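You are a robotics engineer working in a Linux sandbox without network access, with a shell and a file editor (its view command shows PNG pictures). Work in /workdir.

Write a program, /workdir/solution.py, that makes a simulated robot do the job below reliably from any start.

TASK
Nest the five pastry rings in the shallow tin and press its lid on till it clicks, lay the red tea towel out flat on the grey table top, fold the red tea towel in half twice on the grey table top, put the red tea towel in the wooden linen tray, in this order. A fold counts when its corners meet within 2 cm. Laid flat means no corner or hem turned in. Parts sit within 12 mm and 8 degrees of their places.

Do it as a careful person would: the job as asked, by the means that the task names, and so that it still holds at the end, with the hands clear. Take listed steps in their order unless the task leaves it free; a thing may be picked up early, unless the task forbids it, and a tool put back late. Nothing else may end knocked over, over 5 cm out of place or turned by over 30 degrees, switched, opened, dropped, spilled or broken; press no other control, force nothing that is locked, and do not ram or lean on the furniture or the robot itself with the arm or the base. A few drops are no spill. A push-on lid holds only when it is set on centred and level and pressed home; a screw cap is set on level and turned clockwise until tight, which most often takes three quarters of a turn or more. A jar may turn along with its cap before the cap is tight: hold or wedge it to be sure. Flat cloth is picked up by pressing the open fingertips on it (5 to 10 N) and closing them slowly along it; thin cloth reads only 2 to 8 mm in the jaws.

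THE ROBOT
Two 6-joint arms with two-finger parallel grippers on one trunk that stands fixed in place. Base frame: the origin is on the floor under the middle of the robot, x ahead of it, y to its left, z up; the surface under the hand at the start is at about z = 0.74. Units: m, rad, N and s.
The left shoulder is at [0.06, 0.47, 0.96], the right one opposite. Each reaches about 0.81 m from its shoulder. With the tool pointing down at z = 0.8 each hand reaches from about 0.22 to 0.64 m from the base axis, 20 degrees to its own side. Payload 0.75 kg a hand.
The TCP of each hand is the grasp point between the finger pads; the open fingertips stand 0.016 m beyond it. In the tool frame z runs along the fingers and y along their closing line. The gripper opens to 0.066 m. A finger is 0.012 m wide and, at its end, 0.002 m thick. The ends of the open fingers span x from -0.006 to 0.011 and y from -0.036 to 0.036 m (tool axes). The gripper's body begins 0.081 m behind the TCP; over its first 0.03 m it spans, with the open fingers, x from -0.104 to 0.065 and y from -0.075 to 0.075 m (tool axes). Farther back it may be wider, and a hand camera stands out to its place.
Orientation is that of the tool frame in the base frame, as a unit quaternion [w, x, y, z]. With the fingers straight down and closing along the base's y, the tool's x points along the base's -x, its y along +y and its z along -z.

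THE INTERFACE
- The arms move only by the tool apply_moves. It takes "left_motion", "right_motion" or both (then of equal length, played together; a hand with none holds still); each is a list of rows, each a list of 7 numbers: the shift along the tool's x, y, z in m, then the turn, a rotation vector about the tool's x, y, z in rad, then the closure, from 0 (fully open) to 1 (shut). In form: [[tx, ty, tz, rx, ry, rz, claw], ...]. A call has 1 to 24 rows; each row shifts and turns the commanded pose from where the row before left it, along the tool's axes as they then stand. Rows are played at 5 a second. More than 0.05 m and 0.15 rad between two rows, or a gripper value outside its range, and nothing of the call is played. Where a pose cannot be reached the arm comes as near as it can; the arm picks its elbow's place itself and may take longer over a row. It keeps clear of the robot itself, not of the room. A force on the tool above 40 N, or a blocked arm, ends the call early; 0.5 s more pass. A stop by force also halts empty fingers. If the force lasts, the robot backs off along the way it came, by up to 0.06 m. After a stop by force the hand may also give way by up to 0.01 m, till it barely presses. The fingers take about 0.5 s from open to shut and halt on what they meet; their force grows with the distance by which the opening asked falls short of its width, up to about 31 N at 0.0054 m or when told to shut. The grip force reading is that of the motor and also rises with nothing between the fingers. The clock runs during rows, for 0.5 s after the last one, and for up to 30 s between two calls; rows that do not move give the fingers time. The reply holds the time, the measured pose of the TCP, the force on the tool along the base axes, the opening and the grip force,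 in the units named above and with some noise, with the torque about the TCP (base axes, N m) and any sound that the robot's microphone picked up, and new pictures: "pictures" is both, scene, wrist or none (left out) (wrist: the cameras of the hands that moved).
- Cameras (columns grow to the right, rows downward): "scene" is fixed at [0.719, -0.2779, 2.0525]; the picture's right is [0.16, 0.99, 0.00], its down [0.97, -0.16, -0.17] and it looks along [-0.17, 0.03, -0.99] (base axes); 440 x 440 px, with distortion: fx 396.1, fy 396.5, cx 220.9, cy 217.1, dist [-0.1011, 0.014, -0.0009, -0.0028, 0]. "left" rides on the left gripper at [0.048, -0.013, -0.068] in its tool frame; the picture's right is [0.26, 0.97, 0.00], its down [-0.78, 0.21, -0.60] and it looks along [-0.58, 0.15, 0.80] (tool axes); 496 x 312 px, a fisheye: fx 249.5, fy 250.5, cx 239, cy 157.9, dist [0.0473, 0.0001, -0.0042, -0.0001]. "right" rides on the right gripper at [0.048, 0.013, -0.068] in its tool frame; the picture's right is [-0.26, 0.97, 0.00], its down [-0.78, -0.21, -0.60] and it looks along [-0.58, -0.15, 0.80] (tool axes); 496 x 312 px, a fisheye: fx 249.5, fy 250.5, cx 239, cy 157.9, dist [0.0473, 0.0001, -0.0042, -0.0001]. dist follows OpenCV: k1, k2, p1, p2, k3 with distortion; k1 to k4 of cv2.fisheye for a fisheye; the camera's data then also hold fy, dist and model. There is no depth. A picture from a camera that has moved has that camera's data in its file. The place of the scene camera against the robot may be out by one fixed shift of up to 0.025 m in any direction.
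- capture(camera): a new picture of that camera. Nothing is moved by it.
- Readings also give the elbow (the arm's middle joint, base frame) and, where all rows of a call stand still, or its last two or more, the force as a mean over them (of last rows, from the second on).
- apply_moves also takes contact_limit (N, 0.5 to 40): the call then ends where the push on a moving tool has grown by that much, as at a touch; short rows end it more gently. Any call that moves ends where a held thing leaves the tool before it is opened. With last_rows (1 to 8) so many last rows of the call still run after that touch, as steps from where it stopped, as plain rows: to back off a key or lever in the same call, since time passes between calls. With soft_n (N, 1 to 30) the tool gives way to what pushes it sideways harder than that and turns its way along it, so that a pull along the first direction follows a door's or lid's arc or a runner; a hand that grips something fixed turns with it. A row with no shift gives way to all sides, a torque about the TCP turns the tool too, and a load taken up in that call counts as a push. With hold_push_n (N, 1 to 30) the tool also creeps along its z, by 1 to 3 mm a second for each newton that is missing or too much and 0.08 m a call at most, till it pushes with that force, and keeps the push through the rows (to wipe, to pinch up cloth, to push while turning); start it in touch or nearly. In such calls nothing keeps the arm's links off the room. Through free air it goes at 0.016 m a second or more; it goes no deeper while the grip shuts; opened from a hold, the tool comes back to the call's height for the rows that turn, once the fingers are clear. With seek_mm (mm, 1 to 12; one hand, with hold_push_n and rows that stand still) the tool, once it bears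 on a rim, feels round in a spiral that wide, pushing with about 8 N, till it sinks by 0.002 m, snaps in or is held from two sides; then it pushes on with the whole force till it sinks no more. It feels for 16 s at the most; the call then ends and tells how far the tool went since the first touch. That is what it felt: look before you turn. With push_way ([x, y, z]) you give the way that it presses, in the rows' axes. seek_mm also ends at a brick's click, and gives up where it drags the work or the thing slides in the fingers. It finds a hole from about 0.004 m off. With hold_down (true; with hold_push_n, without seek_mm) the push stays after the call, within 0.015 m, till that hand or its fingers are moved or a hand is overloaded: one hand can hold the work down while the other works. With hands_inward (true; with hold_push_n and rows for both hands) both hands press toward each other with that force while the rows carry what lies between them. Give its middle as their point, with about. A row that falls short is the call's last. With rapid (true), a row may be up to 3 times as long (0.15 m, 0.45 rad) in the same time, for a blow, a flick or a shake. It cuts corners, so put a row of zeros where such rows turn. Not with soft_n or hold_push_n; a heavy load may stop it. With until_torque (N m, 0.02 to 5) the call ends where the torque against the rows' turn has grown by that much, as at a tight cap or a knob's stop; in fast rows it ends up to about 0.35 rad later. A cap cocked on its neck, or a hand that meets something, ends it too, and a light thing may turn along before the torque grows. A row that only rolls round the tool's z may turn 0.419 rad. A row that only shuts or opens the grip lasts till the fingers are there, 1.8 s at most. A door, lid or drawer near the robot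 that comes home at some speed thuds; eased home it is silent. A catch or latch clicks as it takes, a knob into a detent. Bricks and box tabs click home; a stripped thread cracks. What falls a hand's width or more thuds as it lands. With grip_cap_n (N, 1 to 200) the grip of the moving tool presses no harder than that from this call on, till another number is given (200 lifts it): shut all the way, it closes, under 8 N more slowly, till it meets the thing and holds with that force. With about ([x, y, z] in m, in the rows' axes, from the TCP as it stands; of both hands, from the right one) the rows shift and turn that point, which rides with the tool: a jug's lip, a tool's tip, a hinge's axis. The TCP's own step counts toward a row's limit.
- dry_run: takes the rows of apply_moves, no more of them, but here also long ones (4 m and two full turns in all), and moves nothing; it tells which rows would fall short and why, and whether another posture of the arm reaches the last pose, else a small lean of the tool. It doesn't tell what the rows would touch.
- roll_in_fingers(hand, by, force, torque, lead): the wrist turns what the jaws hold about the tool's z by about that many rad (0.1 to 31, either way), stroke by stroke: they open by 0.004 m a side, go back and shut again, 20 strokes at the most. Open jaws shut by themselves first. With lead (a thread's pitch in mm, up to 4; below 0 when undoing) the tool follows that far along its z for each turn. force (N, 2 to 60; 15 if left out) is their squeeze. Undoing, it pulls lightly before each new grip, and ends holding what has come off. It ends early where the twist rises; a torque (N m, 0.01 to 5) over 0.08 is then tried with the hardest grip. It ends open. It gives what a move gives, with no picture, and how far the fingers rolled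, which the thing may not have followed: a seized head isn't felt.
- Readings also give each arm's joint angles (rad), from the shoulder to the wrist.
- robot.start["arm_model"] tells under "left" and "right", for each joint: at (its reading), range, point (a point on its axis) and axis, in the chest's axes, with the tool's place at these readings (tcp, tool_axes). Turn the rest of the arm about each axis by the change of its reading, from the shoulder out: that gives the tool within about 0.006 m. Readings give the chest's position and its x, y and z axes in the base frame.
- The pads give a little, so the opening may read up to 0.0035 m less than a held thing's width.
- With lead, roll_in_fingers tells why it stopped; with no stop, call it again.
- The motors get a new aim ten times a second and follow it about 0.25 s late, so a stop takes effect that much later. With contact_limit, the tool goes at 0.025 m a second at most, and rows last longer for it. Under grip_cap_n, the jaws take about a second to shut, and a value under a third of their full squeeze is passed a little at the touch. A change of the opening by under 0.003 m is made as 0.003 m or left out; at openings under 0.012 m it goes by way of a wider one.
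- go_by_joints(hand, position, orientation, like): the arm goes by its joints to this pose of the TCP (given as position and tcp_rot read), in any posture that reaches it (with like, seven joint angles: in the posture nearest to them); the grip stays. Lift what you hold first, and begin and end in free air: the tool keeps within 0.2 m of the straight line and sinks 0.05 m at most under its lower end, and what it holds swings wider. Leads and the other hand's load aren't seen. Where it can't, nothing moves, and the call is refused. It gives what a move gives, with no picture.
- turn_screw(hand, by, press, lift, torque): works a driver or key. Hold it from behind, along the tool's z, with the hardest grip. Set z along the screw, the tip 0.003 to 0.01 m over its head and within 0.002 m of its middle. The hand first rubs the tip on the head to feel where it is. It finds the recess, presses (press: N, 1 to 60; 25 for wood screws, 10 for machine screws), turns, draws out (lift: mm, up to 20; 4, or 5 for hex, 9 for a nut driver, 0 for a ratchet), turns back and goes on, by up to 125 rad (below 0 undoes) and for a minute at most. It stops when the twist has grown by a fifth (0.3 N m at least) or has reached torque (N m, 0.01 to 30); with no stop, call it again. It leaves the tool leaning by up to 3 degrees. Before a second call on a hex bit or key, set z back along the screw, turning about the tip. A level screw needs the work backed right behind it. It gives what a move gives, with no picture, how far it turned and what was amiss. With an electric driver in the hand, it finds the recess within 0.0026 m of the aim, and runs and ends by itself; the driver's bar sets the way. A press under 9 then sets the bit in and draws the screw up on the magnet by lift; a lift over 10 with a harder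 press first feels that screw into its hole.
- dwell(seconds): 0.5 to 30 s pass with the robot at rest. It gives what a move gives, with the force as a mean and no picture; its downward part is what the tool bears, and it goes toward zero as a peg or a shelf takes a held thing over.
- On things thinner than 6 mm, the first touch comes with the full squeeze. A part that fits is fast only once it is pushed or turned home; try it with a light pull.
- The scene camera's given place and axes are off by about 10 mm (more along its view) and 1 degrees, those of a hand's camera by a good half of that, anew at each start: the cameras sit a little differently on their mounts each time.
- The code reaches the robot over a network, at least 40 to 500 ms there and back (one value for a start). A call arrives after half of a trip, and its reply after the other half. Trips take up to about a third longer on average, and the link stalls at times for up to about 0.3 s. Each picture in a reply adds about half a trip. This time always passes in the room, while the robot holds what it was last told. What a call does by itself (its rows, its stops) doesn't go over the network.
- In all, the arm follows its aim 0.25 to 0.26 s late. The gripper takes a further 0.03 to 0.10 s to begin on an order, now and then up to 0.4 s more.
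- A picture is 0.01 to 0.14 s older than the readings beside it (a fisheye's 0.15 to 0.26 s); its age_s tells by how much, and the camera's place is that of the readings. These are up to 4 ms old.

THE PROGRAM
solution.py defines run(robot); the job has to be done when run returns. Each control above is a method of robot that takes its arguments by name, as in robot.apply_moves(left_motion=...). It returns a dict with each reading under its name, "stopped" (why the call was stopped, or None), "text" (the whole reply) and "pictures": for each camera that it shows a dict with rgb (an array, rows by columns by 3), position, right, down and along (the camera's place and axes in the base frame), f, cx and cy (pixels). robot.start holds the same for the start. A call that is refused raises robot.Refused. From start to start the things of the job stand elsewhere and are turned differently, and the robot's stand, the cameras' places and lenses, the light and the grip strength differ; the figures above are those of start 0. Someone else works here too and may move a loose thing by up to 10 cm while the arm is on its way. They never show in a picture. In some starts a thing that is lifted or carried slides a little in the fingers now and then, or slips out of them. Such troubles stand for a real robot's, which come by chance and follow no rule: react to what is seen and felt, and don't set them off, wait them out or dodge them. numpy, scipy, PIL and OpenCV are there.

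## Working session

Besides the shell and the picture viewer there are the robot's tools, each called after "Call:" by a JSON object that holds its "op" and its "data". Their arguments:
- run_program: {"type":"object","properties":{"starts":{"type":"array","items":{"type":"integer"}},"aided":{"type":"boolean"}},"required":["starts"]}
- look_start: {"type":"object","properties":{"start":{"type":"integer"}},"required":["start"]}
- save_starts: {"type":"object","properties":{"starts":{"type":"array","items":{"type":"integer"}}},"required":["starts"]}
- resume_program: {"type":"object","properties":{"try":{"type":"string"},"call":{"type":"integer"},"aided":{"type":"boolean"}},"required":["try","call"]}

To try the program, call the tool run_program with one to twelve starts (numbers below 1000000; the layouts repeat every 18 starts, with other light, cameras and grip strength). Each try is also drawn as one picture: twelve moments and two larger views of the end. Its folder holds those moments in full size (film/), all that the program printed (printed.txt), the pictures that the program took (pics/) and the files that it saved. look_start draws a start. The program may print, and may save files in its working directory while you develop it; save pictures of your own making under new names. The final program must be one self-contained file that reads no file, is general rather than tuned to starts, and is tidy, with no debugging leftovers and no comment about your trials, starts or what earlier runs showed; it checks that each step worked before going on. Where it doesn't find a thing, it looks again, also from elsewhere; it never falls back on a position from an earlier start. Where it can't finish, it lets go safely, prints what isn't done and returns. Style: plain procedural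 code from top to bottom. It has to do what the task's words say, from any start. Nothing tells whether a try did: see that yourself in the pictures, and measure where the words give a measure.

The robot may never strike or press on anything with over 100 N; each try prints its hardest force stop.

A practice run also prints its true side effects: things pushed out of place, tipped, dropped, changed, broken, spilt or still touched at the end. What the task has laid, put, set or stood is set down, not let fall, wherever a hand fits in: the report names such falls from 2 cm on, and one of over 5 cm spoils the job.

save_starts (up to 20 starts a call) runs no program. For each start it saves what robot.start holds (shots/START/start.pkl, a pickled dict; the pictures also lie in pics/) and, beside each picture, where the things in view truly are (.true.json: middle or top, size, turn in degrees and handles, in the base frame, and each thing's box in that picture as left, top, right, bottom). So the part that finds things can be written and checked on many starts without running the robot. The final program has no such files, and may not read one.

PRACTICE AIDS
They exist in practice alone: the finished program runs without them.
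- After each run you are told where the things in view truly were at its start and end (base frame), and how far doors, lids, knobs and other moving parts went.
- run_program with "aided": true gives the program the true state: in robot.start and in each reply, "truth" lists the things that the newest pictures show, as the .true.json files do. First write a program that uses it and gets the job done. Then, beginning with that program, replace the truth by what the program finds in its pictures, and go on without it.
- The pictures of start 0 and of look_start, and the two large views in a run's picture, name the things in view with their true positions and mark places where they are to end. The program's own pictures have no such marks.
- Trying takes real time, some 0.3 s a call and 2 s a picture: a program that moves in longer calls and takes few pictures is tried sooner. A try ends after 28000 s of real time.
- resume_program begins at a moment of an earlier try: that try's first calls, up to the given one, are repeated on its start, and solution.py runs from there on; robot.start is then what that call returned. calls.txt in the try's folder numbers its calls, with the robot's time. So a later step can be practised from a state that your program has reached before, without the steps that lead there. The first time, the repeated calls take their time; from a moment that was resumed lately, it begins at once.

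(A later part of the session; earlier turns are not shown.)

```bash
cd /workdir; cat src/70_cloth.py src/80_towel.py
```

```text
# ---------------------------------------------------------------- seeing the towel

TOWEL = np.array([0.51, 0.35])
CHECK = 0.039               # one red and one white stripe of its print
CLOTH_TOP = TABLE + 0.003


def cloth_pixels(view, points, step):
    """For points of a level plane: whether this picture shows them, and whether it shows the towel there."""
    uv = project(view, points)
    t, light = sample(view['tint'], uv), np.exp(sample(view['shade'], uv)[..., 1]) - 25
    redness = cv2.GaussianBlur(t[..., 0] + 0.6 * t[..., 1], (0, 0), 0.0008 / step)
    seen = sample(view['free'], uv) > 0.99
    red = cv2.morphologyEx(((redness > 0.33) & seen & (t[..., 1] > -0.45)).astype(np.uint8), cv2.MORPH_OPEN, disc(1))
    near = seen & (cv2.dilate(red, disc(int(0.022 / step))) > 0)
    grey = near & (np.abs(redness) < 0.04)
    table = np.percentile(light[grey], 60) if grey.any() else 0
    pale = near & (redness > 0.05) & (t[..., 1] > -0.17) & (light > 1.06 * table)
    cloth = cv2.morphologyEx(((red > 0) | pale).astype(np.uint8), cv2.MORPH_CLOSE, disc(int(0.004 / step)))
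    cloth = cv2.morphologyEx(ndimage.binary_fill_holes(cloth).astype(np.uint8), cv2.MORPH_OPEN, disc(int(0.002 / step)))
    dark = cv2.dilate(((light < 0.45 * table) & (cloth == 0)).astype(np.uint8), disc(2))
    return seen & (dark == 0), cloth


def chart(views, low, high, z=CLOTH_TOP, step=0.001):
    """A map of a level plane: 1 on the towel, 0 off it and 0.5 where no picture tells."""
    points = plane(low, high, z, step)
    total, weights = 0.5e-9, 1e-9
    for view in views:
        seen, cloth = cloth_pixels(view, points, step)
        ray = view['place'] - points
        weight = seen * (ray[..., 2] / norm(ray) ** 3) ** 2
        total, weights = total + weight * cloth, weights + weight
    return dict(points=points, step=step, cloth=(total / weights).astype(np.float32))


def on_chart(plan, points):
    return sample(plan['cloth'], ((points[..., :2] - plan['points'][0, 0, :2]) / plan['step'])[..., ::-1], 0.5)


def find_corner(plan, guess, inward, radius=0.04):
    """The towel's corner near this place that opens about this way: its tip, its middle heading and a score."""
    plan = dict(plan, cloth=cv2.GaussianBlur(plan['cloth'], (0, 0), 0.0015 / plan['step']))
    along = np.arange(0.004, 0.05, 0.003)[:, None]

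    def score(tip, first, last):
        total = 0
        for way, side in ((first, 90), (last, -90)):
            hem = tip[..., None, :] + along * level(way)
            for offset in (0.003, 0.012, -0.003, -0.012):
                total = total + np.sign(offset) * on_chart(plan, hem + offset * level(way + side)).mean(-1) / 4
        return total

    tips = plane(guess - radius, guess + radius, plan['points'][0, 0, 2], 0.003).reshape(-1, 3)
    ways = inward + np.arange(-48, 49, 8)
    scores = np.array([score(tips, way - 45, way + 45) for way in ways])
    i, j = np.unravel_index(scores.argmax(), scores.shape)
    start = np.r_[1000 * tips[j, :2], ways[i] - 45, ways[i] + 45]
    fit = minimize(lambda x: 2e-4 * (x[3] - x[2] - 90) ** 2 - score(at_height(x / 1000, 0), x[2], x[3]), start,
                   method='Nelder-Mead', options=dict(initial_simplex=np.r_[[start], start + 3 * np.eye(4)], xatol=0.1))
    keep_chart(plan, [(at_height(fit.x / 1000, tips[0, 2]), fit.x[2:].mean(), -fit.fun)])  # dev
    return at_height(fit.x / 1000, tips[0, 2]), fit.x[2:].mean(), -fit.fun


def match_print(view, guess, inward, choices, radius):
    """The corner whose checks fit the picture best: its misfit, its tip and its first stripes.
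    choices: for both hems, anticlockwise, whether the first stripe along the other one is red (0) or white (0.5)."""
    step, size = 0.001, 0.06
    points = plane(guess - radius - size, guess + radius + size + step / 2, guess[2], step)
    pixels = project(view, points)
    seen = (sample(view['free'], pixels) > 0.99).astype(np.float32)
    red = np.clip(sample(view['tint'][..., 0] + 0.6 * view['tint'][..., 1], pixels) / 0.5, 0, 1.4)
    patch = plane((-size, -size), (size + step / 2,) * 2, 0, step)
    best = (np.inf,)
    for way in inward + np.arange(-12, 13, 3):
        u, v = (patch @ level(way + side) for side in (-45, 45))
        window = ((np.minimum(u, v) > -0.015) & (np.maximum(u, 0) + np.maximum(v, 0) < size) & (norm(patch) < size))
        for stripes in choices:
            a, b = ((w / CHECK + first) % 1 < 0.5 for w, first in zip((u, v), stripes))
            model = (0.2 + 0.8 * (a | b) + 0.4 * (a & b)) * (np.minimum(u, v) > 0)
            model = cv2.GaussianBlur(model.astype(np.float32), (0, 0), 1)
            misfit = sum(cv2.matchTemplate(seen * image, window.astype(np.float32) * kernel, cv2.TM_CCORR)
                         for image, kernel in ((red ** 2 - 0.15, 1), (red, -2 * model), (1, model ** 2)))
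            misfit = 0.15 + misfit / window.sum()
            i, j = np.unravel_index(misfit.argmin(), misfit.shape)
            if misfit[i, j] < best[0]:
                best = (misfit[i, j], points[i + len(patch) // 2, j + len(patch) // 2], stripes)
    return best


def towel_outline(plan):
    """The points of the largest patch of towel on a map."""
    labels, count = ndimage.label(plan['cloth'] > 0.6)
    sizes = np.bincount(labels.ravel())[1:]
    if not count or sizes.max() * plan['step'] ** 2 < 0.01:
        raise Trouble('the towel was not found')
    return plan['points'][labels == 1 + sizes.argmax()]


def outermost(points, way):
    return points[np.argmax(points @ level(way))]


def blunt(outline, inward, step):
    """Whether the corner that opens this way is cut off, as it is with its tip tucked under."""
    depths = [outline @ level(inward + turn) for turn in (-20, -10, 0, 10, 20)]
    return max(np.sum(depth < depth.min() + 0.012) for depth in depths) * step ** 2 > 0.00061


def find_back(views):
    """How far ahead the table top is clear: up to the first shadow and edge that run across it."""
    points = plane((0.66, -0.32), (0.86, 0.04), TABLE, 0.002)
    shade = mosaic(views, points, lambda view: view['shade'][..., 2])
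    edges = np.median(np.abs(shade[4:] - shade[:-4]) * (shade[4:] * shade[:-4] > 0), axis=1)
    return points[2 + np.argmax(np.r_[edges[:-1] > 0.045, True]), 0, 0] + 0.018


# ---------------------------------------------------------------- handling cloth

PAD = np.array([PAD_X, 0.0, TIP])       # the middle between the fingertips, in the tool's axes
REST = {'left': (np.array([0.30, 0.24, 0.97]), hand_axes(-40)), 'right': (np.array([0.30, -0.40, 0.97]), hand_axes(20))}


def tips(h):
    p, R = tool(h)
    return p + R @ PAD


def posed(point, R):
    """The tool pose with the fingertips at this point."""
    return point - R @ PAD, R


def leaning(h, point, yaws, toward, lean, tilt=0):
    """The tool pose with the fingertips at this point and swung toward a heading, in the first of the yaws that suits.
    Across that, the hand has as nearly this tilt as the arm allows."""
    R = rot(np.radians(lean) * np.cross(level(toward), UP))
    return handiest(h, [(abs(more) / 20 + abs(yaw - yaws[0]) / 8, posed(point, R @ hand_axes(yaw, tilt + more)), [])
                        for more in range(-40, 50, 5) for yaw in yaws])


def reaching(h, point, yaw, room=0.1):
    """The tool pose with the fingertips at this point and this heading, leaning no more than the joints' room needs."""
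    outward, best = level(heading(point - shoulder(h))), (-np.inf, None)
    near = norm((point - shoulder(h))[:2]) < 0.6 and point[0] < 0.3
    for tilt in np.radians(np.arange(0, 112, 2)):
        z = np.sin(tilt) * (level(180) if near and point[2] < 0.9 else outward) - np.cos(tilt) * UP
        y = unit(np.cross(level(yaw), z))
        R = np.array([np.cross(y, z), y, z]).T
        best = max(best, (slack(h, point - R @ PAD, R), (point - R @ PAD, R)), key=lambda choice: choice[0])
        if best[0] > room:
            break
    return best[1]


def rest_hand(h):
    fly(h, REST[h], 0.9, claw=0)


def overhead_pose(h, point, distance, yaw):
    """A pose from which the hand's camera sees a point as nearly from straight above as the arm allows."""
    choices = []
    for turn in (0, -20, 20, -40, 40):
        for tilt in range(-25, 41, 5):
            R = hand_axes(yaw + turn, tilt)
            choices.append((abs(turn) / 40 + (tilt + 25) / 20, (viewing(h, point, R, distance), R), []))
    return handiest(h, choices)


def look_from(poses):
    reply = fly_both(poses, 0.83, claw=0, rest=3, pictures='wrist')
    return {h: look(h, reply) for h in poses}


def corner_in(view, guess, inward, z=CLOTH_TOP):
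    S['charted'] = view  # dev
    return find_corner(chart([view], guess - 0.11, guess + 0.11, z), guess, inward)


def see_corners(guesses):
    """Each hand looks closely at a corner, given as (place, heading inward, heading of the hand)."""
    S['close up'] = look_from({h: overhead_pose(h, place + 0.02 * level(inward), 0.19, yaw)
                               for h, (place, inward, yaw) in guesses.items()})
    keep(S.get('tag'), S['close up'].values())  # dev
    return {h: corner_in(S['close up'][h], place, inward, place[2]) for h, (place, inward, _) in guesses.items()}


def bear_down(poses, force):
    """Lower the aims below these poses until each tool bears so many newtons more than in free air.
    The soft joints would let the fingertips slide away from the shoulder, so the aims also come in."""
    aims, lowering = {h: p.copy() for h, (p, R) in poses.items()}, list(poses)
    for _ in range(10):
        travel({h: [(aims[h], poses[h][1])] for h in lowering}, speed=0.07)
        for h in list(lowering):
            missing = min(force + 3.5 - S['reading'][h + '_contact_force'][2], 8)
            outward = at_height(aims[h] - shoulder(h), 0)
            step = -missing * (0.0006 * unit(outward) + (0.0002 + 0.003 * outward @ outward) * UP)
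            if missing >= 1.5 and h not in S['adrift']:
                aims[h] = aims[h] + step - 0.6 * at_height(tips(h) - poses[h][0] - poses[h][1] @ PAD, 0)
                continue
            lowering.remove(h)
            if missing < -7:
                print('backing off', h, missing)  # dev
                aims[h] = aims[h] + step / 2
                play({h: [(S['command'][h][0] + step / 2, S['command'][h][1])]})
        if not lowering:
            break
    return aims


def slide(strokes, force=5):
    """Press the shut fingertips on the cloth and draw it along the table, each hand from a start to an end."""
    ways = {h: [reaching(h, start + t * (end - start), 0) for t in (0.0, 0.5, 1.0)] for h, (start, end) in strokes.items()}
    fly_both({h: (way[0][0] + 0.03 * UP, way[0][1]) for h, way in ways.items()}, 0.81, claw=1)
    aims = bear_down({h: way[0] for h, way in ways.items()}, force)
    travel({h: [(p + aims[h] - way[0][0], R) for p, R in way[1:]] for h, way in ways.items()}, speed=0.08)
    travel({h: [(tool(h)[0] + 0.04 * UP, tool(h)[1])] for h in ways})


def work_jaws(hands, widths):
    """Take the fingers through these openings, one a row. The hands stir a little so that no row waits."""
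    stirs = [0.001 * (k % 2) * UP for k in range(len(widths))][::-1]
    play({h: [(S['command'][h][0] + stir, S['command'][h][1]) for stir in stirs] for h in hands},
         {h: [claw_for(w) for w in widths] for h in hands})


def squeeze(hands):
    """Fingers that halt early on cloth are opened a little and shut again until they hold it firmly."""
    for _ in range(3):
        weak = [h for h in hands if S['reading'][h + '_grip_force'] < 14]
        if not weak:
            break
        work_jaws(weak, [max(0.0035, *(gap(h) + 0.0005 for h in weak))] * 2)
        work_jaws(weak, [0.0] * 2)


def has_cloth(h):
    return 0.0008 < gap(h) < 0.012


def pinching_pose(h, point, inward, side):
    """The fingertips round this point, closing along a heading; the hand leans along the ridge if it has to."""
    choices = []
    for tilt in range(-40, 46, 5):
        p, R = posed(point, hand_axes(inward + side, tilt))
        choices.append((abs(tilt) / 20, (p, R), [p - 0.012 * UP, p - [0.02, 0, 0]]))
    return handiest(h, choices)


def fingertips(h, inward):
    """The ends of the outer and the inner finger."""
    across = tool(h)[1][:, 1] * np.sign(tool(h)[1][:, 1] @ inward) * (gap(h) / 2 + 0.001)
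    return tips(h) - across, tips(h) + across


def rocked(pose, inward, angle):
    """A pose turned about its fingertips; a positive angle lowers the outer finger."""
    R = rot(angle * np.cross(inward, UP)) @ pose[1]
    return pose[0] + (pose[1] - R) @ PAD, R


def set_fingers(poses, inward, width, force):
    """Press the open fingertips down so that both bear. Returns by how much the inner one stands higher."""
    def rock(angles):
        play({h: [rocked(S['command'][h], inward[h], angle)] for h, angle in angles.items()})
        return {h: np.array(fingertips(h, inward[h]))[:, 2] for h in poses}

    fly_both({h: (p + 0.045 * UP, R) for h, (p, R) in poses.items()}, 0.81, claw=claw_for(width))
    settle_both({h: (p + 0.025 * UP, R) for h, (p, R) in poses.items()})
    bear_down(poses, force)
    on_outer = rock({h: 0.06 for h in poses})
    heights = rock({h: -0.12 for h in poses})
    steps = {h: heights[h][1] - on_outer[h][0] for h in poses}
    for _ in range(4):
        misses = {h: (steps[h] + 0.0002 + heights[h][0] - heights[h][1]) / (width + 0.002) for h in poses}
        if max(np.abs(list(misses.values()))) < 0.005:
            break
        heights = rock(misses)
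    return steps


def scrape(poses, inward, width, rise=0.025):
    """Pinch up all layers at an edge: the inner finger pins them, the outer one pushes their hems along the table.
    Returns whether every hand holds cloth."""
    steps = set_fingers(poses, inward, width, 7)
    pins = {h: fingertips(h, inward[h])[1] for h in poses}
    start, lead = dict(S['command']), {h: 0.003 * inward[h] for h in poses}
    widths = np.linspace(width, 0.012, 11)
    for first in (1, 6):
        paths = {}
        for h in poses:
            step = np.clip(steps[h], 0.0, 0.005)
            paths[h] = [rocked((start[h][0] + lead[h] + inward[h] * (width - w) / 2, start[h][1]), inward[h],
                               step / (max(w, 0.016) + 0.002) - step / (width + 0.002)) for w in widths[first:first + 5]]
            paths[h].append((paths[h][-1][0] - 0.001 * UP, paths[h][-1][1]))
        if 'force' in str(play(paths, {h: [claw_for(w) for w in widths[first - 1:first + 5]] for h in poses})['stopped']):
            return False
        for h in poses:
            lead[h] = lead[h] + 0.7 * ((pins[h] - fingertips(h, inward[h])[1]) @ inward[h]) * inward[h]
    play({h: [path[-2], path[-1]] for h, path in paths.items()}, {h: [1, 1] for h in poses})
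    squeeze(poses)
    S['adrift'].clear()
    if rise:
        travel({h: [posed(tips(h) + rise * UP, R)] for h, (p, R) in poses.items()}, speed=0.08)
    print('scraped', mm(list(steps.values())), [(h, gap(h), S['reading'][h + '_grip_force']) for h in poses])  # dev
    return all(has_cloth(h) for h in poses)


def grip_corners(guesses, facing):
    """Both hands pinch up a near corner across its diagonal. Returns the corners as they lay."""
    width = 0.054
    for nearest in (0.232, 0.222, 0.215, 0.215, 0.215, 0.215):
        found = see_corners(guesses)
        print('corners', S.get('tag'), seen(found)); pairs(S.get('tag'))  # dev
        corners = {h: at_height(found[h][0], CLOTH_TOP) for h in HANDS}
        ways = {h: np.clip(found[h][1], guesses[h][1] - 20, guesses[h][1] + 20) for h in HANDS}
        guesses = {h: (at_height(corners[h], guesses[h][0][2]), *guesses[h][1:]) for h in HANDS}
        too_near = {h: corners[h] + 0.05 * level(ways[h]) for h in HANDS if corners[h][0] < nearest}
        if min(score for _, _, score in found.values()) < 0.45:
            continue
        if too_near:
            slide({h: (start, start + [0.255 - corners[h][0], 0, 0]) for h, start in too_near.items()})
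        elif scrape({h: pinching_pose(h, corners[h] + (width / 2 - 0.004) * level(ways[h]), ways[h], facing[h] + 45 * SIDE[h])
                     for h in HANDS}, {h: level(ways[h]) for h in HANDS}, width):
            S['facing'] = facing
            return corners
        else:
            release()
    raise Trouble('a corner of the towel could not be pinched up')


def turn_on_table(middle, goal, turn, line, radius):
    """Two fingertips press the folded towel on a line through its middle, and turn it while that slides to a goal."""
    def pose(h, t):
        across = line + t * turn
        place = at_height(middle + [1 - (1 - t) ** 2, t ** 3, 0] * (goal - middle), CLOTH_TOP)
        return reaching(h, place + SIDE[h] * (radius + min(0.002, 0.01 * t)) * level(across), across - 100 + 20 * SIDE[h])

    fly_both({h: (pose(h, 0)[0] + 0.04 * UP, pose(h, 0)[1]) for h in HANDS}, 0.81, claw=1)
    stages = np.linspace(0, 1, int(abs(turn) / 35) + 2)
    for first, last in zip(stages, stages[1:]):
        ways = {h: [pose(h, t) for t in np.linspace(first, last, 5)] for h in HANDS}
        aims = bear_down({h: way[0] for h, way in ways.items()}, 6)
        travel({h: [(p + aims[h] - way[0][0], R) for p, R in way[1:]] for h, way in ways.items()}, speed=0.08)
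    travel({h: [(tool(h)[0] + 0.04 * UP, tool(h)[1])] for h in HANDS})


def holding_poses(marks, half, room):
    """Poses of both hands that hold an edge, for marks (x, y, z and the heading across the edge) of its middle."""
    return {h: [reaching(h, np.array(middle) + half * level(ahead + 90 * SIDE[h]), ahead + S['facing'][h], room)
                for *middle, ahead in marks] for h in HANDS}


def check_hold():
    if not all(has_cloth(h) for h in HANDS):
        raise Slip('the towel slipped out of the fingers')


def carry(marks, half, room=0.1, **options):
    """Take the edge that both hands hold through these marks, the hands ending twice half apart."""
    across = tips('left') - tips('right')
    marks = np.array([[*(tips('left') + tips('right')) / 2, heading(across) - 90], *marks])
    dense = np.concatenate([np.linspace(a, b, int(max(norm(b[:3] - a[:3]) / 0.04, abs(b[3] - a[3]) / 15)) + 2)[1:]
                            for a, b in zip(marks, marks[1:])])
    travel(holding_poses(dense, half, room), **{'speed': 0.2, **options})
    check_hold()


def sweep(marks, half, room):
    """Take the held edge through these marks quickly, one a row."""
    paths = {}
    for h, poses in holding_poses(marks, half, room).items():
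        q = [read_joints(h)] + [joints_for(h, *pose) for pose in poses]
        paths[h] = [forward(h, b + friction_lead(h, b, (b - a) / 0.01)) for a, b in zip(q, q[1:])]
    play(paths, rapid=True)


def open_outward(outward, width):
    """Open the jaws by the outer fingers alone while the inner ones stay. Returns the poses that this leads to."""
    across = {h: tool(h)[1][:, 1] * np.sign(tool(h)[1][:, 1] @ way) for h, way in outward.items()}
    ends = {h: (tool(h)[0] + width / 2 * across[h], tool(h)[1]) for h in outward}
    widths = np.linspace(0, width, 6)[1:]
    play({h: [(S['command'][h][0] + w / 2 * across[h], S['command'][h][1]) for w in widths] for h in outward},
         {h: [claw_for(w) for w in (*widths[1:], width)] for h in outward})
    return ends


def release(hands=HANDS):
    jaws({h: 0.05 for h in hands}, rows=3)
    travel({h: [(tool(h)[0] + 0.08 * UP, tool(h)[1])] for h in hands}, speed=0.12)


def put_cloth_down():
    """Lower whatever cloth the hands still hold to the table, toward the robot, and let it go."""
    for h in filter(has_cloth, HANDS):
        place = tips(h)
        low = np.array([max(0.27, place[0] - place[2] + TABLE), place[1], TABLE + 0.045])
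        travel({h: routes({h: tool(h)}, {h: reaching(h, low, S['facing'][h])})[h]}, speed=0.15)
    release()


# ---------------------------------------------------------------- spreading the towel

HALF_GRIP = 0.146           # half the distance of the hands that hold a short edge by its corners


def table_views(places, distance=0.33):
    return [look_from({'right': overhead_pose('right', at_height(place, TABLE), distance, yaw)})['right']
            for *place, yaw in places]


def find_tray():
    for shift in (0.0, 0.06):
        views = table_views([(0.42, -0.58, 0), (0.52 - shift, -0.42 - shift, 10), (0.33 + shift, -0.36 - shift, 10)])
        tray = find_slab(TRAY, views, (0.1, -0.9), (0.8, -0.05))
        if tray:
            print('tray', tray[:2])  # dev
            return tray
    raise Trouble('the linen tray was not found')


def draw_tray(tray, distance):
    """Draw the tray so far to the left (or, below 0, to the right) with the fingertips inside its leading wall."""
    middle, yaw, _ = tray
    way = level(yaw + 90) * np.sign(level(yaw + 90)[1] * distance)
    start = at_height(middle + (TRAY[1] / 2 - 0.025) * way, TABLE + 0.017)
    end = start + 0.017 * way + [0, distance, 0]
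    first, last = (reaching('right', point, 0) for point in (start, end))
    fly('right', first, 0.84, claw=1)
    travel({'right': [reaching('right', start + 0.017 * way, 0), last]}, speed=0.06)
    travel({'right': [(last[0] - 0.008 * way, last[1]), (last[0] - 0.008 * way + 0.07 * UP, last[1])]}, speed=0.1)


def clear_lane():
    """Choose where the towel is to lie, beside the board, and draw the tray out of the way."""
    rest_hand('left')
    left = min(*slab_corners(S['board'])[:, 1], S['things']['tin'][0][1] - 0.036, 0.11)
    S['lane'] = left - 0.03 - TOWEL[1] / 2
    home = tray = find_tray()
    for _ in range(3):
        overlap = slab_corners(tray)[:, 1].max() - (S['lane'] - TOWEL[1] / 2 - 0.045)
        if overlap < 0:
            return
        draw_tray(tray, -overlap - 0.014)
        tray = find_tray()
        S['drawn'] = home[0][1] - tray[0][1]
    raise Trouble('the tray would not move aside')


def survey_lane():
    y = S['lane']
    views = table_views([(0.32, y + 0.08, 10), (0.62, y + 0.1, 30), (0.64, y - 0.1, 10), (0.36, y - 0.08, 0)], 0.3)
    S['charted'] = views  # dev
    return views, chart(views, (0.16, y - 0.3), (0.84, y + 0.26), step=0.002)


def draw_out_corners(corners):
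    """Draw the two near corners of the crumpled towel apart so that they lie flat."""
    for h in ('right', 'left'):
        tip, inward, _ = see_corners({h: (corners[h], -45 * SIDE[h], 0)})[h]
        corners[h] = np.array([0.248, S['lane'] + 0.16 * SIDE[h], CLOTH_TOP])
        slide({h: (tip + 0.022 * level(inward), corners[h] + 0.022 * level(inward))})
        if h == 'right':
            move(h, *overhead_pose(h, corners[h], 0.19, 0))


def swing_out(near):
    """Swing the hanging towel away from the robot, and draw it back until it lies flat with its near edge here."""
    y, far, room, aside = S['lane'], near + 0.40, 0.5, 0.0
    while slack('left', *reaching('left', np.array([far, y + aside + HALF_GRIP, TABLE + 0.535]), 45, room)) < 0.22:
        far, aside = (far, aside + 0.005) if aside < 0.02 else (far - 0.005, aside)
    carry([(0.32, y, TABLE + 0.15, 0)], HALF_GRIP)
    carry([(far - 0.28, y + aside, TABLE + 0.555, 0)], HALF_GRIP, room, rest=12)
    stroke = [(0.19, 0.555), (0.095, 0.55), (0.008, 0.54), (0.0, 0.535), (0.0, 0.495), (0.015, 0.41), (0.055, 0.34), (0.11, 0.28)]
    sweep([(far - back, y + aside, TABLE + z, 0) for back, z in stroke], HALF_GRIP, room)
    carry([(near + 0.135, y, TABLE + 0.13, 0), (near + 0.05, y, TABLE + 0.05, 0), (near + 0.036, y, TABLE + 0.03, 0),
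           (near + 0.046, y, TABLE + 0.02, 0)], HALF_GRIP, speed=0.12)


def lay_near_corners(near):
    """Let go of the held corners and press them out flat. The right one is soft and tends to stand on its tip,
    so the inner finger first pins the cloth beside it and draws that in."""
    width = 0.036

    def pose(h, out, lean=0, opening=width):
        outward, angle = level(135 * SIDE[h]), np.radians(lean)
        pin = np.array([near + 0.046, S['lane'] + SIDE[h] * HALF_GRIP, TABLE + 0.002]) + out * outward
        return leaning(h, pin + opening / 2 * (np.cos(angle) * outward + np.sin(angle) * UP), [45 * SIDE[h]], 135 * SIDE[h], lean)

    pinning = pose('right', 0, 20, 0)
    press = bear_down({'right': pinning}, 4)['right'] - pinning[0]
    open_outward({h: level(135 * SIDE[h]) for h in HANDS}, width)
    travel({'right': [(p + press, R) for p, R in (pose('right', -0.022, 20), pose('right', -0.022))]}, speed=0.06)
    starts = {'left': pose('left', -0.004), 'right': pose('right', -0.022)}
    aims = bear_down(starts, 4)
    travel({h: [(aims[h] + (pose(h, 0.006)[0] - p), pose(h, 0.006)[1])] for h, (p, R) in starts.items()}, speed=0.06)
    travel({h: [(tool(h)[0] + 0.06 * UP, tool(h)[1])] for h in HANDS}, speed=0.1)


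def measure_flat(plan):
    """The four corners of the towel, from the near left one round, and whether it lies flat between them."""
    outline = towel_outline(plan)
    found = [find_corner(plan, outermost(outline, way + 180), way, 0.03) for way in (-45, 45, 135, -135)]
    corners = np.array([tip for tip, _, _ in found])
    sides = norm(corners - np.roll(corners, -1, axis=0))
    tucked = [blunt(outline, way, plan['step']) for way in (-45, 45, 135, -135)]
    area = len(outline) * plan['step'] ** 2 / TOWEL.prod()
    print('flat?', corners[:, :2].round(3).tolist(), 'sides', sides.round(3), 'tucked', tucked, 'area %.2f' % area, 'scores', np.round([f[2] for f in found], 2))  # dev
    return corners, bool(np.all(sides > TOWEL[[1, 0, 1, 0]] - 0.025) and not any(tucked) and area > 0.94)


def spread_towel():
    """Lay the towel out flat. Returns its corners."""
    S['tag'] = 'flatten'  # dev
    views, plan = survey_lane()
    near = np.clip(find_back(views) - TOWEL[0] - 0.035, 0.215, 0.25)
    for _ in range(6):
        outline = towel_outline(plan)
        corners = {h: outermost(outline, 135 * SIDE[h]) for h in HANDS}
        if norm(corners['left'] - corners['right']) < 0.28:
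            draw_out_corners(corners)
        grip_corners({h: (corners[h], -45 * SIDE[h], 0) for h in HANDS}, {'left': 45, 'right': -45})
        try:
            swing_out(near)
            lay_near_corners(near)
        except Slip:
            put_cloth_down()
        rest_hand('left')
        _, plan = survey_lane()
        towel_truth('flat near %.3f' % near)  # dev
        corners, flat = measure_flat(plan)
        if flat:
            return corners
    raise Trouble('the towel would not lie flat')
```

```bash
cd /workdir; ls runs | tail -15; cat o.sh; cat t143.py | head -30
```

```text
131_start82
131_start83
131_start84
132_start36
132_start39
132_start41
132_start44
132_start45
132_start46
132_start47
132_start49
132_start66
132_start71
132_start72
132_start73
#!/bin/bash
# o.sh RUN pattern [width]
cd /workdir; for d in runs/$1_*; do echo "== ${d##*start}"; sed 's/np.float64//g; s/array//g' $d/out.txt | grep -E "$2" | cut -c1-${3:-170}; done
import sys,glob,pickle,re
from lib import *
for d in sorted(glob.glob('runs/%s_start*'%sys.argv[1])):
    if not os.path.exists(d+'/state.pkl'): continue
    st=pickle.load(open(d+'/state.pkl','rb')); P=st.get('pairs',[]); out=open(d+'/out.txt').read()
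    ways=[(float(a),float(b)) for a,b in re.findall(r'\[([\d.]+)\] folded .*\] (\S+)',out)]
    s='%s fl%d'%(d[-2:],out.count('flat?'))
    f=lambda v:'%d,%d,%d'%tuple(mm(v))
    for tag,t,c,tp in P:
        if tag=='FOLD1': s+=' |1 A %-10s B %-10s'%(f(c[0]-c[3]),f(c[1]-c[2]))
        if tag in ('FOLD2','TRAY'):
            w=[w for w in ways if w[0]<=t+0.1][-1][1]; a=w+90 if tag=='FOLD2' else w
            M=np.array([level(a),level(a+90),UP])
            s+=' |%s A %-10s B %-10s C %-10s'%(tag[-1],*(f(M@(c[k]-c[3])) for k in range(3)))+' [%d/%d]'%(round(1000*max(norm((p-q)[:2]) for p in c for q in c)),round(1000*max(norm(p-q) for p in c for q in c)))
    print(s)
```

```bash
cd /workdir; tail -40 runs/132_start72/out.txt | cut -c1-220; echo ------; tail -42 runs/132_start39/out.txt | cut -c1-220; echo -----; grep -A8 'STACK TRAY' runs/132_start44/out.txt | head -40 | cut -c1-200
```

```text
[342.4] over A-D [-2, 6, 9] B-C [1, -4, 5] C [439, -253, 782] D [463, -281, 741] top 0.789 open 0.25 spread 57
[342.4] MARK over 342.4
[347.4] pinned A-D [0, 5, 3] B-C [1, -4, 5] C [438, -254, 770] D [458, -284, 741] top 0.789 open 0.25 spread 47
[349.2] left open A-D [-1, 5, 4] B-C [1, -4, 5] C [438, -254, 770] D [458, -284, 741] top 0.782 open 0.26 spread 47
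[352.1] left gone A-D [-1, 5, 4] B-C [1, -4, 5] C [437, -254, 770] D [458, -284, 741] top 0.775 open 0.26 spread 47
[352.1] down A-D [-1, 5, 4] B-C [1, -4, 5] C [437, -254, 770] D [458, -284, 741] top 0.775 open 0.26 spread 47
[352.1] MARK down 352.1
[352.1] pin off [-1, -1, 6]
[354.6] opened A-D [-1, 6, 4] B-C [10, -16, -6] C [449, -265, 774] D [452, -281, 741] top 0.774 open 0.27 spread 37
[356.7] eased A-D [0, 5, 2] B-C [8, -8, -23] C [464, -280, 764] D [453, -284, 741] top 0.774 open 0.28 spread 26
[359.1] combed A-D [0, 5, 3] B-C [4, -4, -7] C [468, -284, 748] D [453, -284, 741] top 0.774 open 0.28 spread 21
[363.9] FOLD2 A-D [0, 5, 2] B-C [6, -3, -4] C [469, -285, 745] D [453, -284, 741] top 0.774 open 0.28 spread 24
[363.9] STACK FOLD2 A,B,C from D [[0, 5, 2], [22, -4, 0], [16, -1, 4]] spread 24 xy 24
[363.9] MARK fold 2 363.9
[379.7] folded 386 -166 [0.1956 0.2723] 2.632434368133545
[389.9] tray (array([ 0.394, -0.582,  0.775]), np.float64(-4.5))
[427.1] folded 415 -149 [0.1977 0.2697] 87.82526397705078
[427.1] turned A-D [-3, 1, 2] B-C [2, 6, -3] C [539, -75, 744] D [533, -92, 741] top 0.774 open 0.28 spread 25
[427.1] spun A-D [-3, 1, 2] B-C [2, 6, -3] C [539, -75, 744] D [533, -92, 741] top 0.774 open 0.28 spread 25
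[427.1] STACK spun A,B,C from D [[-3, 1, 2], [8, 23, 0], [6, 17, 3]] spread 25 xy 25
[427.1] MARK spun 427.1
[438.0] tray (array([ 0.394, -0.582,  0.775]), np.float64(-4.5))
[456.1] tray (array([ 0.4  , -0.483,  0.775]), np.float64(-3.0))
[464.7] folded 414 -149 [0.1986 0.2683] 87.70938873291016
[483.2] scraped [3] [('right', 0.0122, 27.5)]
[495.4] folded 415 -141 [0.1979 0.2681] 86.34777069091797
[512.6] scraped [3] [('right', 0.0126, 26.9)]
[525.7] folded 416 -133 [0.1946 0.269 ] 83.37922668457031
[544.2] scraped [2] [('right', 0.013, 27.8)]
[556.6] folded 418 -123 [0.195  0.2702] 80.86982727050781
[574.8] scraped [3] [('right', 0.0131, 27.9)]
[579.9] Error Traceback (most recent call last):
  File "solution.py", line 2338, in run
    put_away(*second_fold(*first_fold(corners)))
    ~~~~~~~~^^^^^^^^^^^^^^^^^^^^^^^^^^^^^^^^^^^^
  File "solution.py", line 2128, in put_away
    raise Trouble('the folded towel would not go into the tray')
<run_path>.Trouble: the folded towel would not go into the tray

[579.9] saved state at call 255 clock 579.9
------
[375.8] half over A-D [-1, 16, 19] B-C [4, -5, 7] C [326, -214, 860] D [454, -243, 741] top 0.867 open 0.3 spread 178
[375.8] far corner 2 [464, -238, 746] from guess [-2, -7, 0] upper [2, -3, 0]
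[379.0] nearly over A-D [0, 16, 19] B-C [1, -7, 7] C [386, -213, 853] D [454, -243, 741] top 0.86 open 0.25 spread 138
[381.9] hover A-D [0, 11, 18] B-C [-3, -9, 6] C [415, -217, 811] D [454, -243, 741] top 0.817 open 0.24 spread 88
[386.5] over A-D [3, 3, 2] B-C [-2, -8, 6] C [429, -215, 781] D [448, -247, 741] top 0.791 open 0.25 spread 56
[386.5] MARK over 386.5
[393.5] pinned A-D [4, 4, 5] B-C [-1, -7, 6] C [428, -216, 770] D [444, -250, 741] top 0.792 open 0.25 spread 47
[396.6] left open A-D [4, 4, 5] B-C [-2, -8, 6] C [429, -216, 770] D [444, -250, 741] top 0.785 open 0.26 spread 47
[399.9] left gone A-D [4, 4, 5] B-C [-2, -8, 6] C [429, -216, 770] D [444, -251, 741] top 0.779 open 0.27 spread 48
[399.9] down A-D [4, 4, 5] B-C [-2, -8, 6] C [429, -216, 770] D [444, -251, 741] top 0.779 open 0.27 spread 48
[399.9] MARK down 399.9
[399.9] pin off [-1, 0, 5]
[402.6] opened A-D [4, 5, 8] B-C [3, -14, -7] C [448, -235, 770] D [440, -250, 741] top 0.779 open 0.28 spread 34
[406.7] eased A-D [5, 3, 1] B-C [2, -12, -19] C [461, -241, 760] D [441, -250, 741] top 0.779 open 0.28 spread 29
[409.4] combed A-D [5, 4, 1] B-C [0, -9, -8] C [464, -244, 749] D [441, -251, 741] top 0.779 open 0.28 spread 25
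[417.0] FOLD2 A-D [4, 3, 1] B-C [-1, -8, -8] C [465, -245, 749] D [441, -251, 741] top 0.779 open 0.28 spread 26
[417.0] STACK FOLD2 A,B,C from D [[4, 3, 1], [23, -2, 0], [24, 6, 8]] spread 26 xy 25
[417.0] MARK fold 2 417.0
[434.2] folded 380 -132 [0.192 0.276] 0.0
[445.0] tray (array([ 0.421, -0.552,  0.775]), np.float64(6.0))
[486.5] folded 417 -117 [0.1934 0.2809] 98.2463207244873
[486.5] turned A-D [-4, 4, 1] B-C [8, 1, -5] C [505, -10, 746] D [514, -33, 741] top 0.778 open 0.28 spread 25
[486.5] spun A-D [-4, 4, 1] B-C [8, 1, -5] C [505, -10, 746] D [514, -33, 741] top 0.778 open 0.28 spread 25
[486.5] STACK spun A,B,C from D [[-4, 4, 1], [-1, 24, 0], [-9, 23, 5]] spread 25 xy 25
[486.5] MARK spun 486.5
[498.3] tray (array([ 0.421, -0.552,  0.775]), np.float64(6.0))
[518.4] tray (array([ 0.412, -0.417,  0.775]), np.float64(3.0))
[527.4] folded 416 -113 [0.1966 0.2764] 100.52078151702881
[547.1] scraped [3] [('right', 0.0137, 20.7)]
[558.7] folded 416 -104 [0.1885 0.2738] 95.93152570724487
[577.3] scraped [3] [('right', 0.014, 20.8)]
[589.1] folded 415 -94 [0.1877 0.2728] 91.62114596366882
[600.9] Error w in widths[first - 1:first + 5]] for h in poses})['stopped']):
                      ~~~~^^^^^^^^^^^^^^^^^^^^^^^^^^^^^^^^^^^^^^^^^^^^^^^^^^^^^^^^^^^^^^^^^^^^^^^^^^^^^^^
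  File "solution.py", line 195, in play
    reply = call('apply_moves', **motions, **options)
  File "solution.py", line 2189, in call
    if S['reading']['clock'] > S.get('limit', 1e9): raise RuntimeError('time limit')
                                                    ^^^^^^^^^^^^^^^^^^^^^^^^^^^^^^^^
RuntimeError: time limit

[600.9] saved state at call 253 clock 600.9
-----
[502.4] STACK TRAY A,B,C from D [[8, -8, 3], [27, 3, 5], [18, -5, 6]] spread 28 xy 27
[502.4] MARK in tray 502.4
[509.5] in tray by [-8, -1]
[517.2] folded 421 -416 [0.16  0.294] 90.0
[525.2] backing off right -9.899999999999999
[538.6] scraped [0] [('right', 0.002, 33.0)]
[538.6] gripped A-D [9, -8, 2] B-C [10, 6, 2] C [554, -407, 751] D [537, -403, 747] top 0.79 open 0.25 spread 28
[538.6] STACK gripped A,B,C from D [[9, -8, 2], [27, 2, 6], [17, -4, 4]] spread 28 xy 27
[538.6] MARK gripped 538.6
--
[556.6] STACK TRAY A,B,C from D [[9, -7, 3], [29, 1, 5], [-55, -36, 3]] spread 92 xy 92
[556.6] MARK in tray 556.6
[563.7] in tray by [-7, 7]
[563.7] DONE
[563.7] saved state at call 225 clock 563.7
```

```bash
cd /workdir; cat pt.py; python3 pt.py 6 0.62 'nearly over fold 2:right,hover fold 2:right,over fold 2:right' 132
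```

```text
import sys,glob,pickle,os
from viz import *
# pt.py cols scale 'tag[:hand],tag..' RUN...   (turned upright, last of each tag and hand)
cols=int(sys.argv[1]); sc=float(sys.argv[2]); ims=[]
for r in sys.argv[4:]:
  for d in sorted(glob.glob('runs/%s*'%r)):
    if not os.path.exists(d+'/state.pkl'): continue
    P=pickle.load(open(d+'/state.pkl','rb'))['pics']
    for t in sys.argv[3].split(','):
        tag,_,hand=t.partition(':'); m=[p for p in P if p.get('tag')==tag and p['hand'].startswith(hand)]
        im=m[-1]['rgb'][:312,:,::-1] if m else np.zeros((312,496,3),np.uint8)
        ims.append(text(cv2.resize(np.ascontiguousarray(im[::-1,::-1]),None,fx=sc,fy=sc,interpolation=cv2.INTER_AREA if sc<1 else cv2.INTER_CUBIC),'%s %s'%(d[5:].replace('_start','/'),t)))
grid(ims,cols)
```

View /workdir/v/a.png

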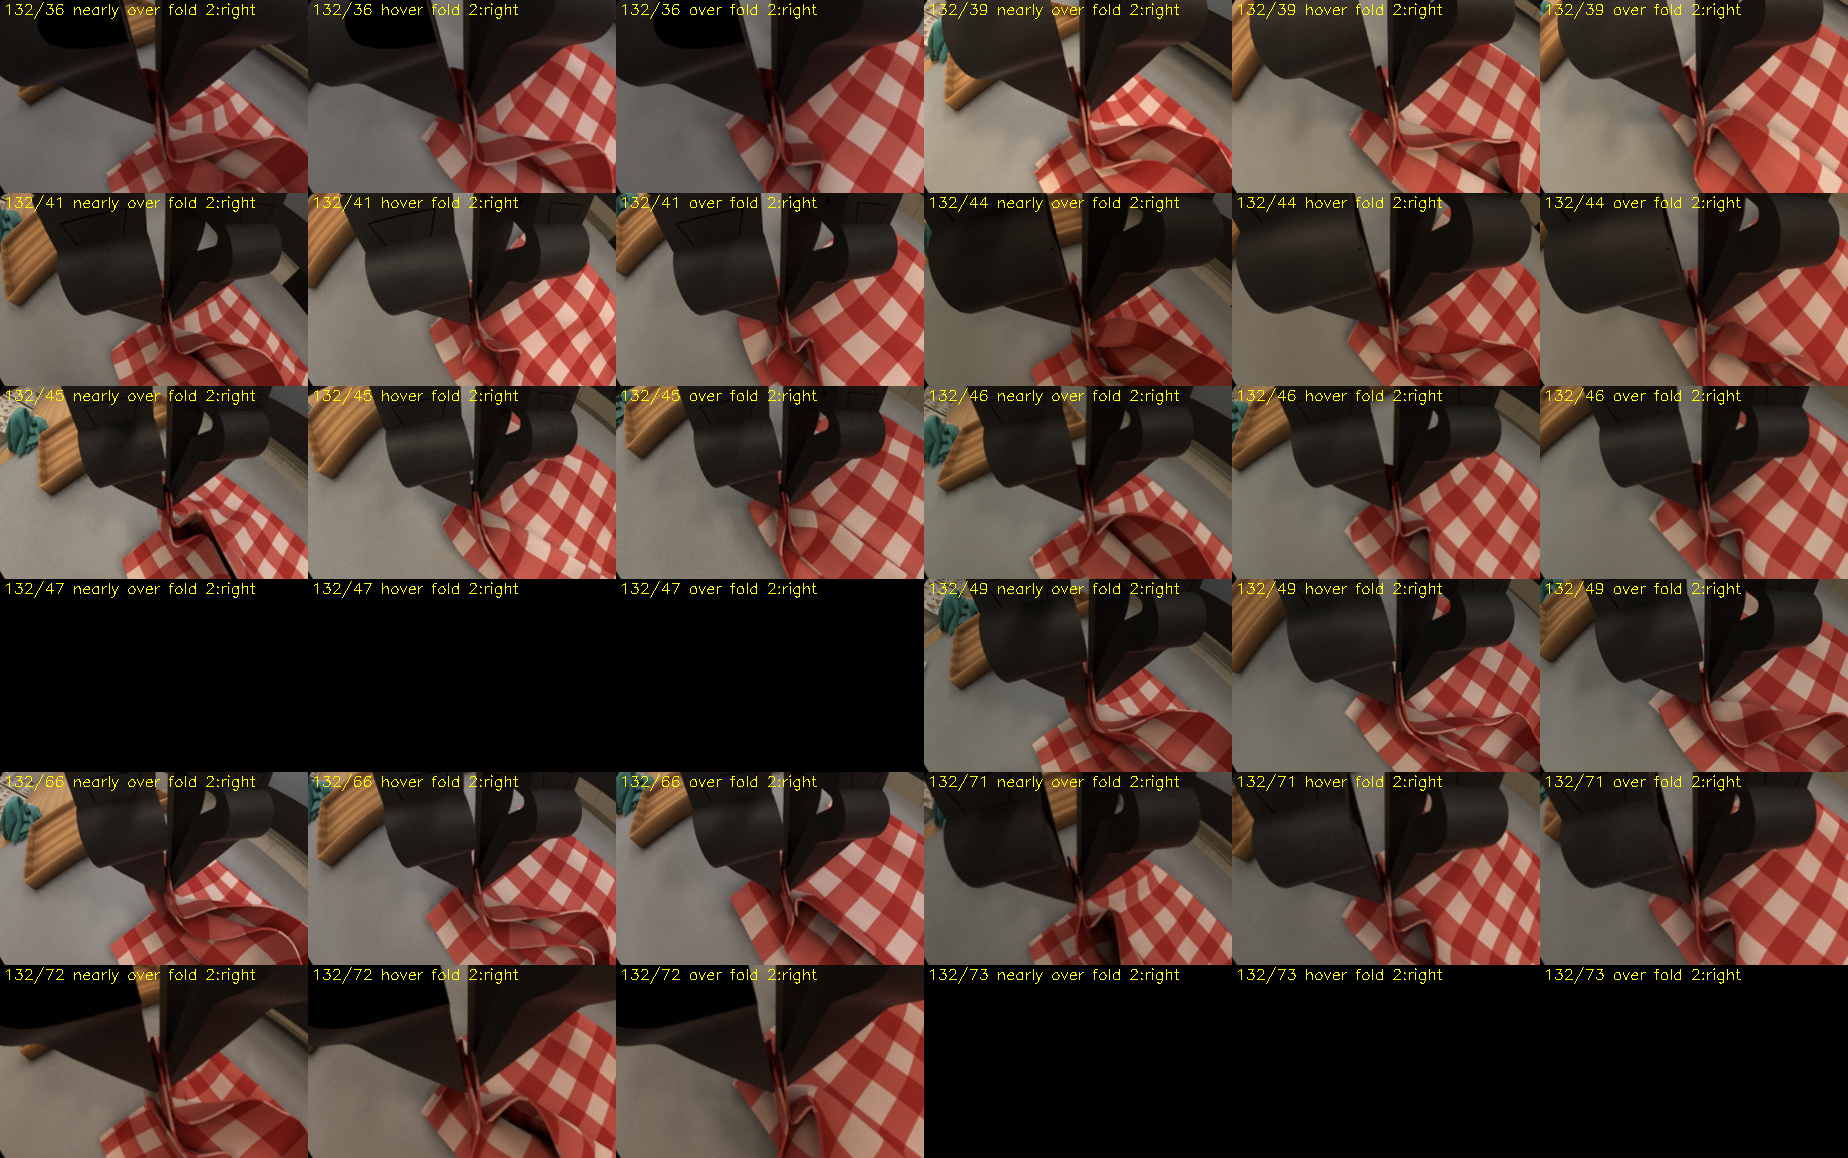

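```bash
cd /workdir; cat lib.py | head -40; grep -n "def snap" -A16 exp/dev.py; grep -n "def pairs" -A22 exp/dev.py; grep -n "def keep" -A12 exp/dev.py | head -40; grep -n "def look" -A25 src/30_camera.py | head -60
```

```text
"""Nest the pastry rings in the tin, press its lid on, then spread, fold and put away the tea towel."""
import cv2
import numpy as np
from scipy import ndimage, sparse
from scipy.linalg import block_diag
from scipy.optimize import minimize
from scipy.sparse.csgraph import connected_components
from scipy.spatial import cKDTree
from scipy.spatial.transform import Rotation

HANDS = ('left', 'right')
SIDE = {'left': 1.0, 'right': -1.0}
UP = np.array([0.0, 0.0, 1.0])
JAW = 0.066                 # widest opening
TIP = 0.016                 # fingertips beyond the TCP
FINGER = [(0.016, -0.002, 0.009, 0.002), (-0.010, -0.008, 0.012, 0.011), (-0.035, -0.014, 0.016, 0.025),
          (-0.055, -0.020, 0.020, 0.050), (-0.068, -0.030, 0.005, 0.050)]   # sections: z, least x, most x, thickness
GRIPPER = np.array([[x, side * y, -0.081] for x, y in ((0.072, 0.04), (0.02, 0.078), (-0.045, 0.05)) for side in (-1, 1)])
TRUNK = np.array([0.162, 0.91])     # front and top of the platform that the arms stand on
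UPPER_ARM = np.array([0.05955, 0.0, 0.3])
FOREARM = 0.3
WRIST = 0.1998
JOINT_LOW = np.array([-2.9, -1.7, 0.25, -2.9, 0.25, -2.9])
JOINT_HIGH = np.array([2.9, 1.195, 3.0, 2.9, 2.15, 2.9])
MID_POSTURE = np.array([0.7, 0.4, 1.4, 0.0, 1.4, 0.7])

S = {}                      # what is known about the robot and the table right now


class Trouble(Exception):
    """A step could not be done."""


class Slip(Trouble):
    """The towel has left the fingers."""


# ---------------------------------------------------------------- geometry

def unit(v):
123:def snap(tag, *hands): keep(tag, [look(h) for h in hands])
124-def stack(tag):
125-    c = pairs(tag)
126-    if c is not None: print('STACK', tag, 'A,B,C from D', mm(c - c[3])[:3], 'spread', round(1000 * max(norm(a - b) for a in c for b in c)), 'xy', round(1000 * max(norm((a - b)[:2]) for a in c for b in c)))
127-    return c
128-def seen(found): return {h: (f[0].round(4).tolist(), round(f[1]), round(float(f[2]), 2)) for h, f in found.items()}
129-def save(name='state'):
130-    slim = lambda v: {k: v[k] for k in v if k not in ('tint', 'shade', 'free', 'with held', *RINGS)}
131-    pickle.dump({k: ([slim(x) for x in v] if k in ('views', 'pics', 'over') else v) for k, v in S.items() if k not in ('robot', 'charted', 'close up')}, open(name + '.pkl', 'wb'))
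132-    print('saved', name, 'at call', S.get('n'), 'clock', S['reading']['clock'])
133-def keep(tag, views):
134-    for v in views: S.setdefault('pics', []).append(dict({k: v[k] for k in v if k not in ('tint', 'shade', 'free', 'with held', *RINGS)}, clock=S['reading']['clock'], tag=tag))
135-
136-def on_plane(view, uv, z):
137-    """Where the rays of these pixels meet the level plane at height z."""
138-    d = bearings(view, np.asarray(uv, float)) @ view['axes'].T
139-    return view['place'] + d * ((z - view['place'][2]) / np.minimum(d[..., 2], -1e-3))[..., None]
109:def pairs(tag):
110-    if 'truth' not in S['robot'].start: return None
111-    t = truth().get('red tea towel')
112-    if t is None: print(tag, 'not seen'); return
113-    c = np.array(t['own_corners']); mm = lambda v: (v * 1000).round().astype(int).tolist()
114-    print(tag, 'A-D', mm(c[0] - c[3]), 'B-C', mm(c[1] - c[2]), 'C', mm(c[2]), 'D', mm(c[3]), 'top', t['top_z'], 'open', t['lies_open'], 'spread', round(1000 * max(norm(a - b) for a in c for b in c)))
115-    S.setdefault('pairs', []).append((tag, S['reading']['clock'], c, {h: tips(h) for h in HANDS}))
116-    return c
117-def mark(name):
118-    print('MARK', name, S['reading']['clock'])
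119-import traceback
120-mm = lambda v: (np.asarray(v) * 1000).round().astype(int).tolist()
121-def keep(tag, views):
122-    for v in views: S.setdefault('pics', []).append(dict(v, clock=S['reading']['clock'], tag=tag))
123-def snap(tag, *hands): keep(tag, [look(h) for h in hands])
124-def stack(tag):
125-    c = pairs(tag)
126-    if c is not None: print('STACK', tag, 'A,B,C from D', mm(c - c[3])[:3], 'spread', round(1000 * max(norm(a - b) for a in c for b in c)), 'xy', round(1000 * max(norm((a - b)[:2]) for a in c for b in c)))
127-    return c
128-def seen(found): return {h: (f[0].round(4).tolist(), round(f[1]), round(float(f[2]), 2)) for h, f in found.items()}
129-def save(name='state'):
130-    slim = lambda v: {k: v[k] for k in v if k not in ('tint', 'shade', 'free', 'with held', *RINGS)}
131-    pickle.dump({k: ([slim(x) for x in v] if k in ('views', 'pics', 'over') else v) for k, v in S.items() if k not in ('robot', 'charted', 'close up')}, open(name + '.pkl', 'wb'))
73:def keep_chart(plan, corners=()):
74-    views = S.get('charted'); views = views if isinstance(views, list) else [views]
75-    P = plan['points']; best = np.zeros(P.shape[:2]); im = np.zeros(P.shape[:2] + (3,), np.uint8)
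76-    for v in views:
77-        uv = project(v, P); d = v['place'] - P; w = ((sample(v['free'], uv) > 0.99) + 1e-3) * d[..., 2] / norm(d) ** 3
78-        m = w > best; im[m] = sample(v['rgb'], uv)[m]; best = np.maximum(best, w)
79-    im = im[:, :, ::-1].copy(); c = (plan['cloth'] > 0.55).astype(np.uint8)
80-    im[(c - cv2.erode(c, disc(1))) > 0] = (0, 255, 0)
81-    for tip, way, sc in corners:
82-        for an in (way - 45, way + 45):
83-            cv2.line(im, *[tuple((((q[:2] - P[0, 0, :2]) / plan['step'])[::-1]).round().astype(int).tolist()) for q in (tip, tip + 0.05 * level(an))], (255, 255, 0), 1)
84-    im = np.ascontiguousarray(im[::-1, ::-1])
85-    cv2.putText(im, '%d ' % S['reading']['clock'] + ' '.join('%.2f' % c[2] for c in corners), (3, 14), 0, 0.45, (0, 255, 255), 1)
--
121:def keep(tag, views):
122-    for v in views: S.setdefault('pics', []).append(dict(v, clock=S['reading']['clock'], tag=tag))
123-def snap(tag, *hands): keep(tag, [look(h) for h in hands])
124-def stack(tag):
125-    c = pairs(tag)
126-    if c is not None: print('STACK', tag, 'A,B,C from D', mm(c - c[3])[:3], 'spread', round(1000 * max(norm(a - b) for a in c for b in c)), 'xy', round(1000 * max(norm((a - b)[:2]) for a in c for b in c)))
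127-    return c
128-def seen(found): return {h: (f[0].round(4).tolist(), round(f[1]), round(float(f[2]), 2)) for h, f in found.items()}
129-def save(name='state'):
130-    slim = lambda v: {k: v[k] for k in v if k not in ('tint', 'shade', 'free', 'with held', *RINGS)}
131-    pickle.dump({k: ([slim(x) for x in v] if k in ('views', 'pics', 'over') else v) for k, v in S.items() if k not in ('robot', 'charted', 'close up')}, open(name + '.pkl', 'wb'))
132-    print('saved', name, 'at call', S.get('n'), 'clock', S['reading']['clock'])
133:def keep(tag, views):
134-    for v in views: S.setdefault('pics', []).append(dict({k: v[k] for k in v if k not in ('tint', 'shade', 'free', 'with held', *RINGS)}, clock=S['reading']['clock'], tag=tag))
135-
136-def on_plane(view, uv, z):
137-    """Where the rays of these pixels meet the level plane at height z."""
138-    d = bearings(view, np.asarray(uv, float)) @ view['axes'].T
139-    return view['place'] + d * ((z - view['place'][2]) / np.minimum(d[..., 2], -1e-3))[..., None]
140-
141-
106:def look(h, reply=None):
107-    return develop(place_view(raw_view(h, reply or {})))
```

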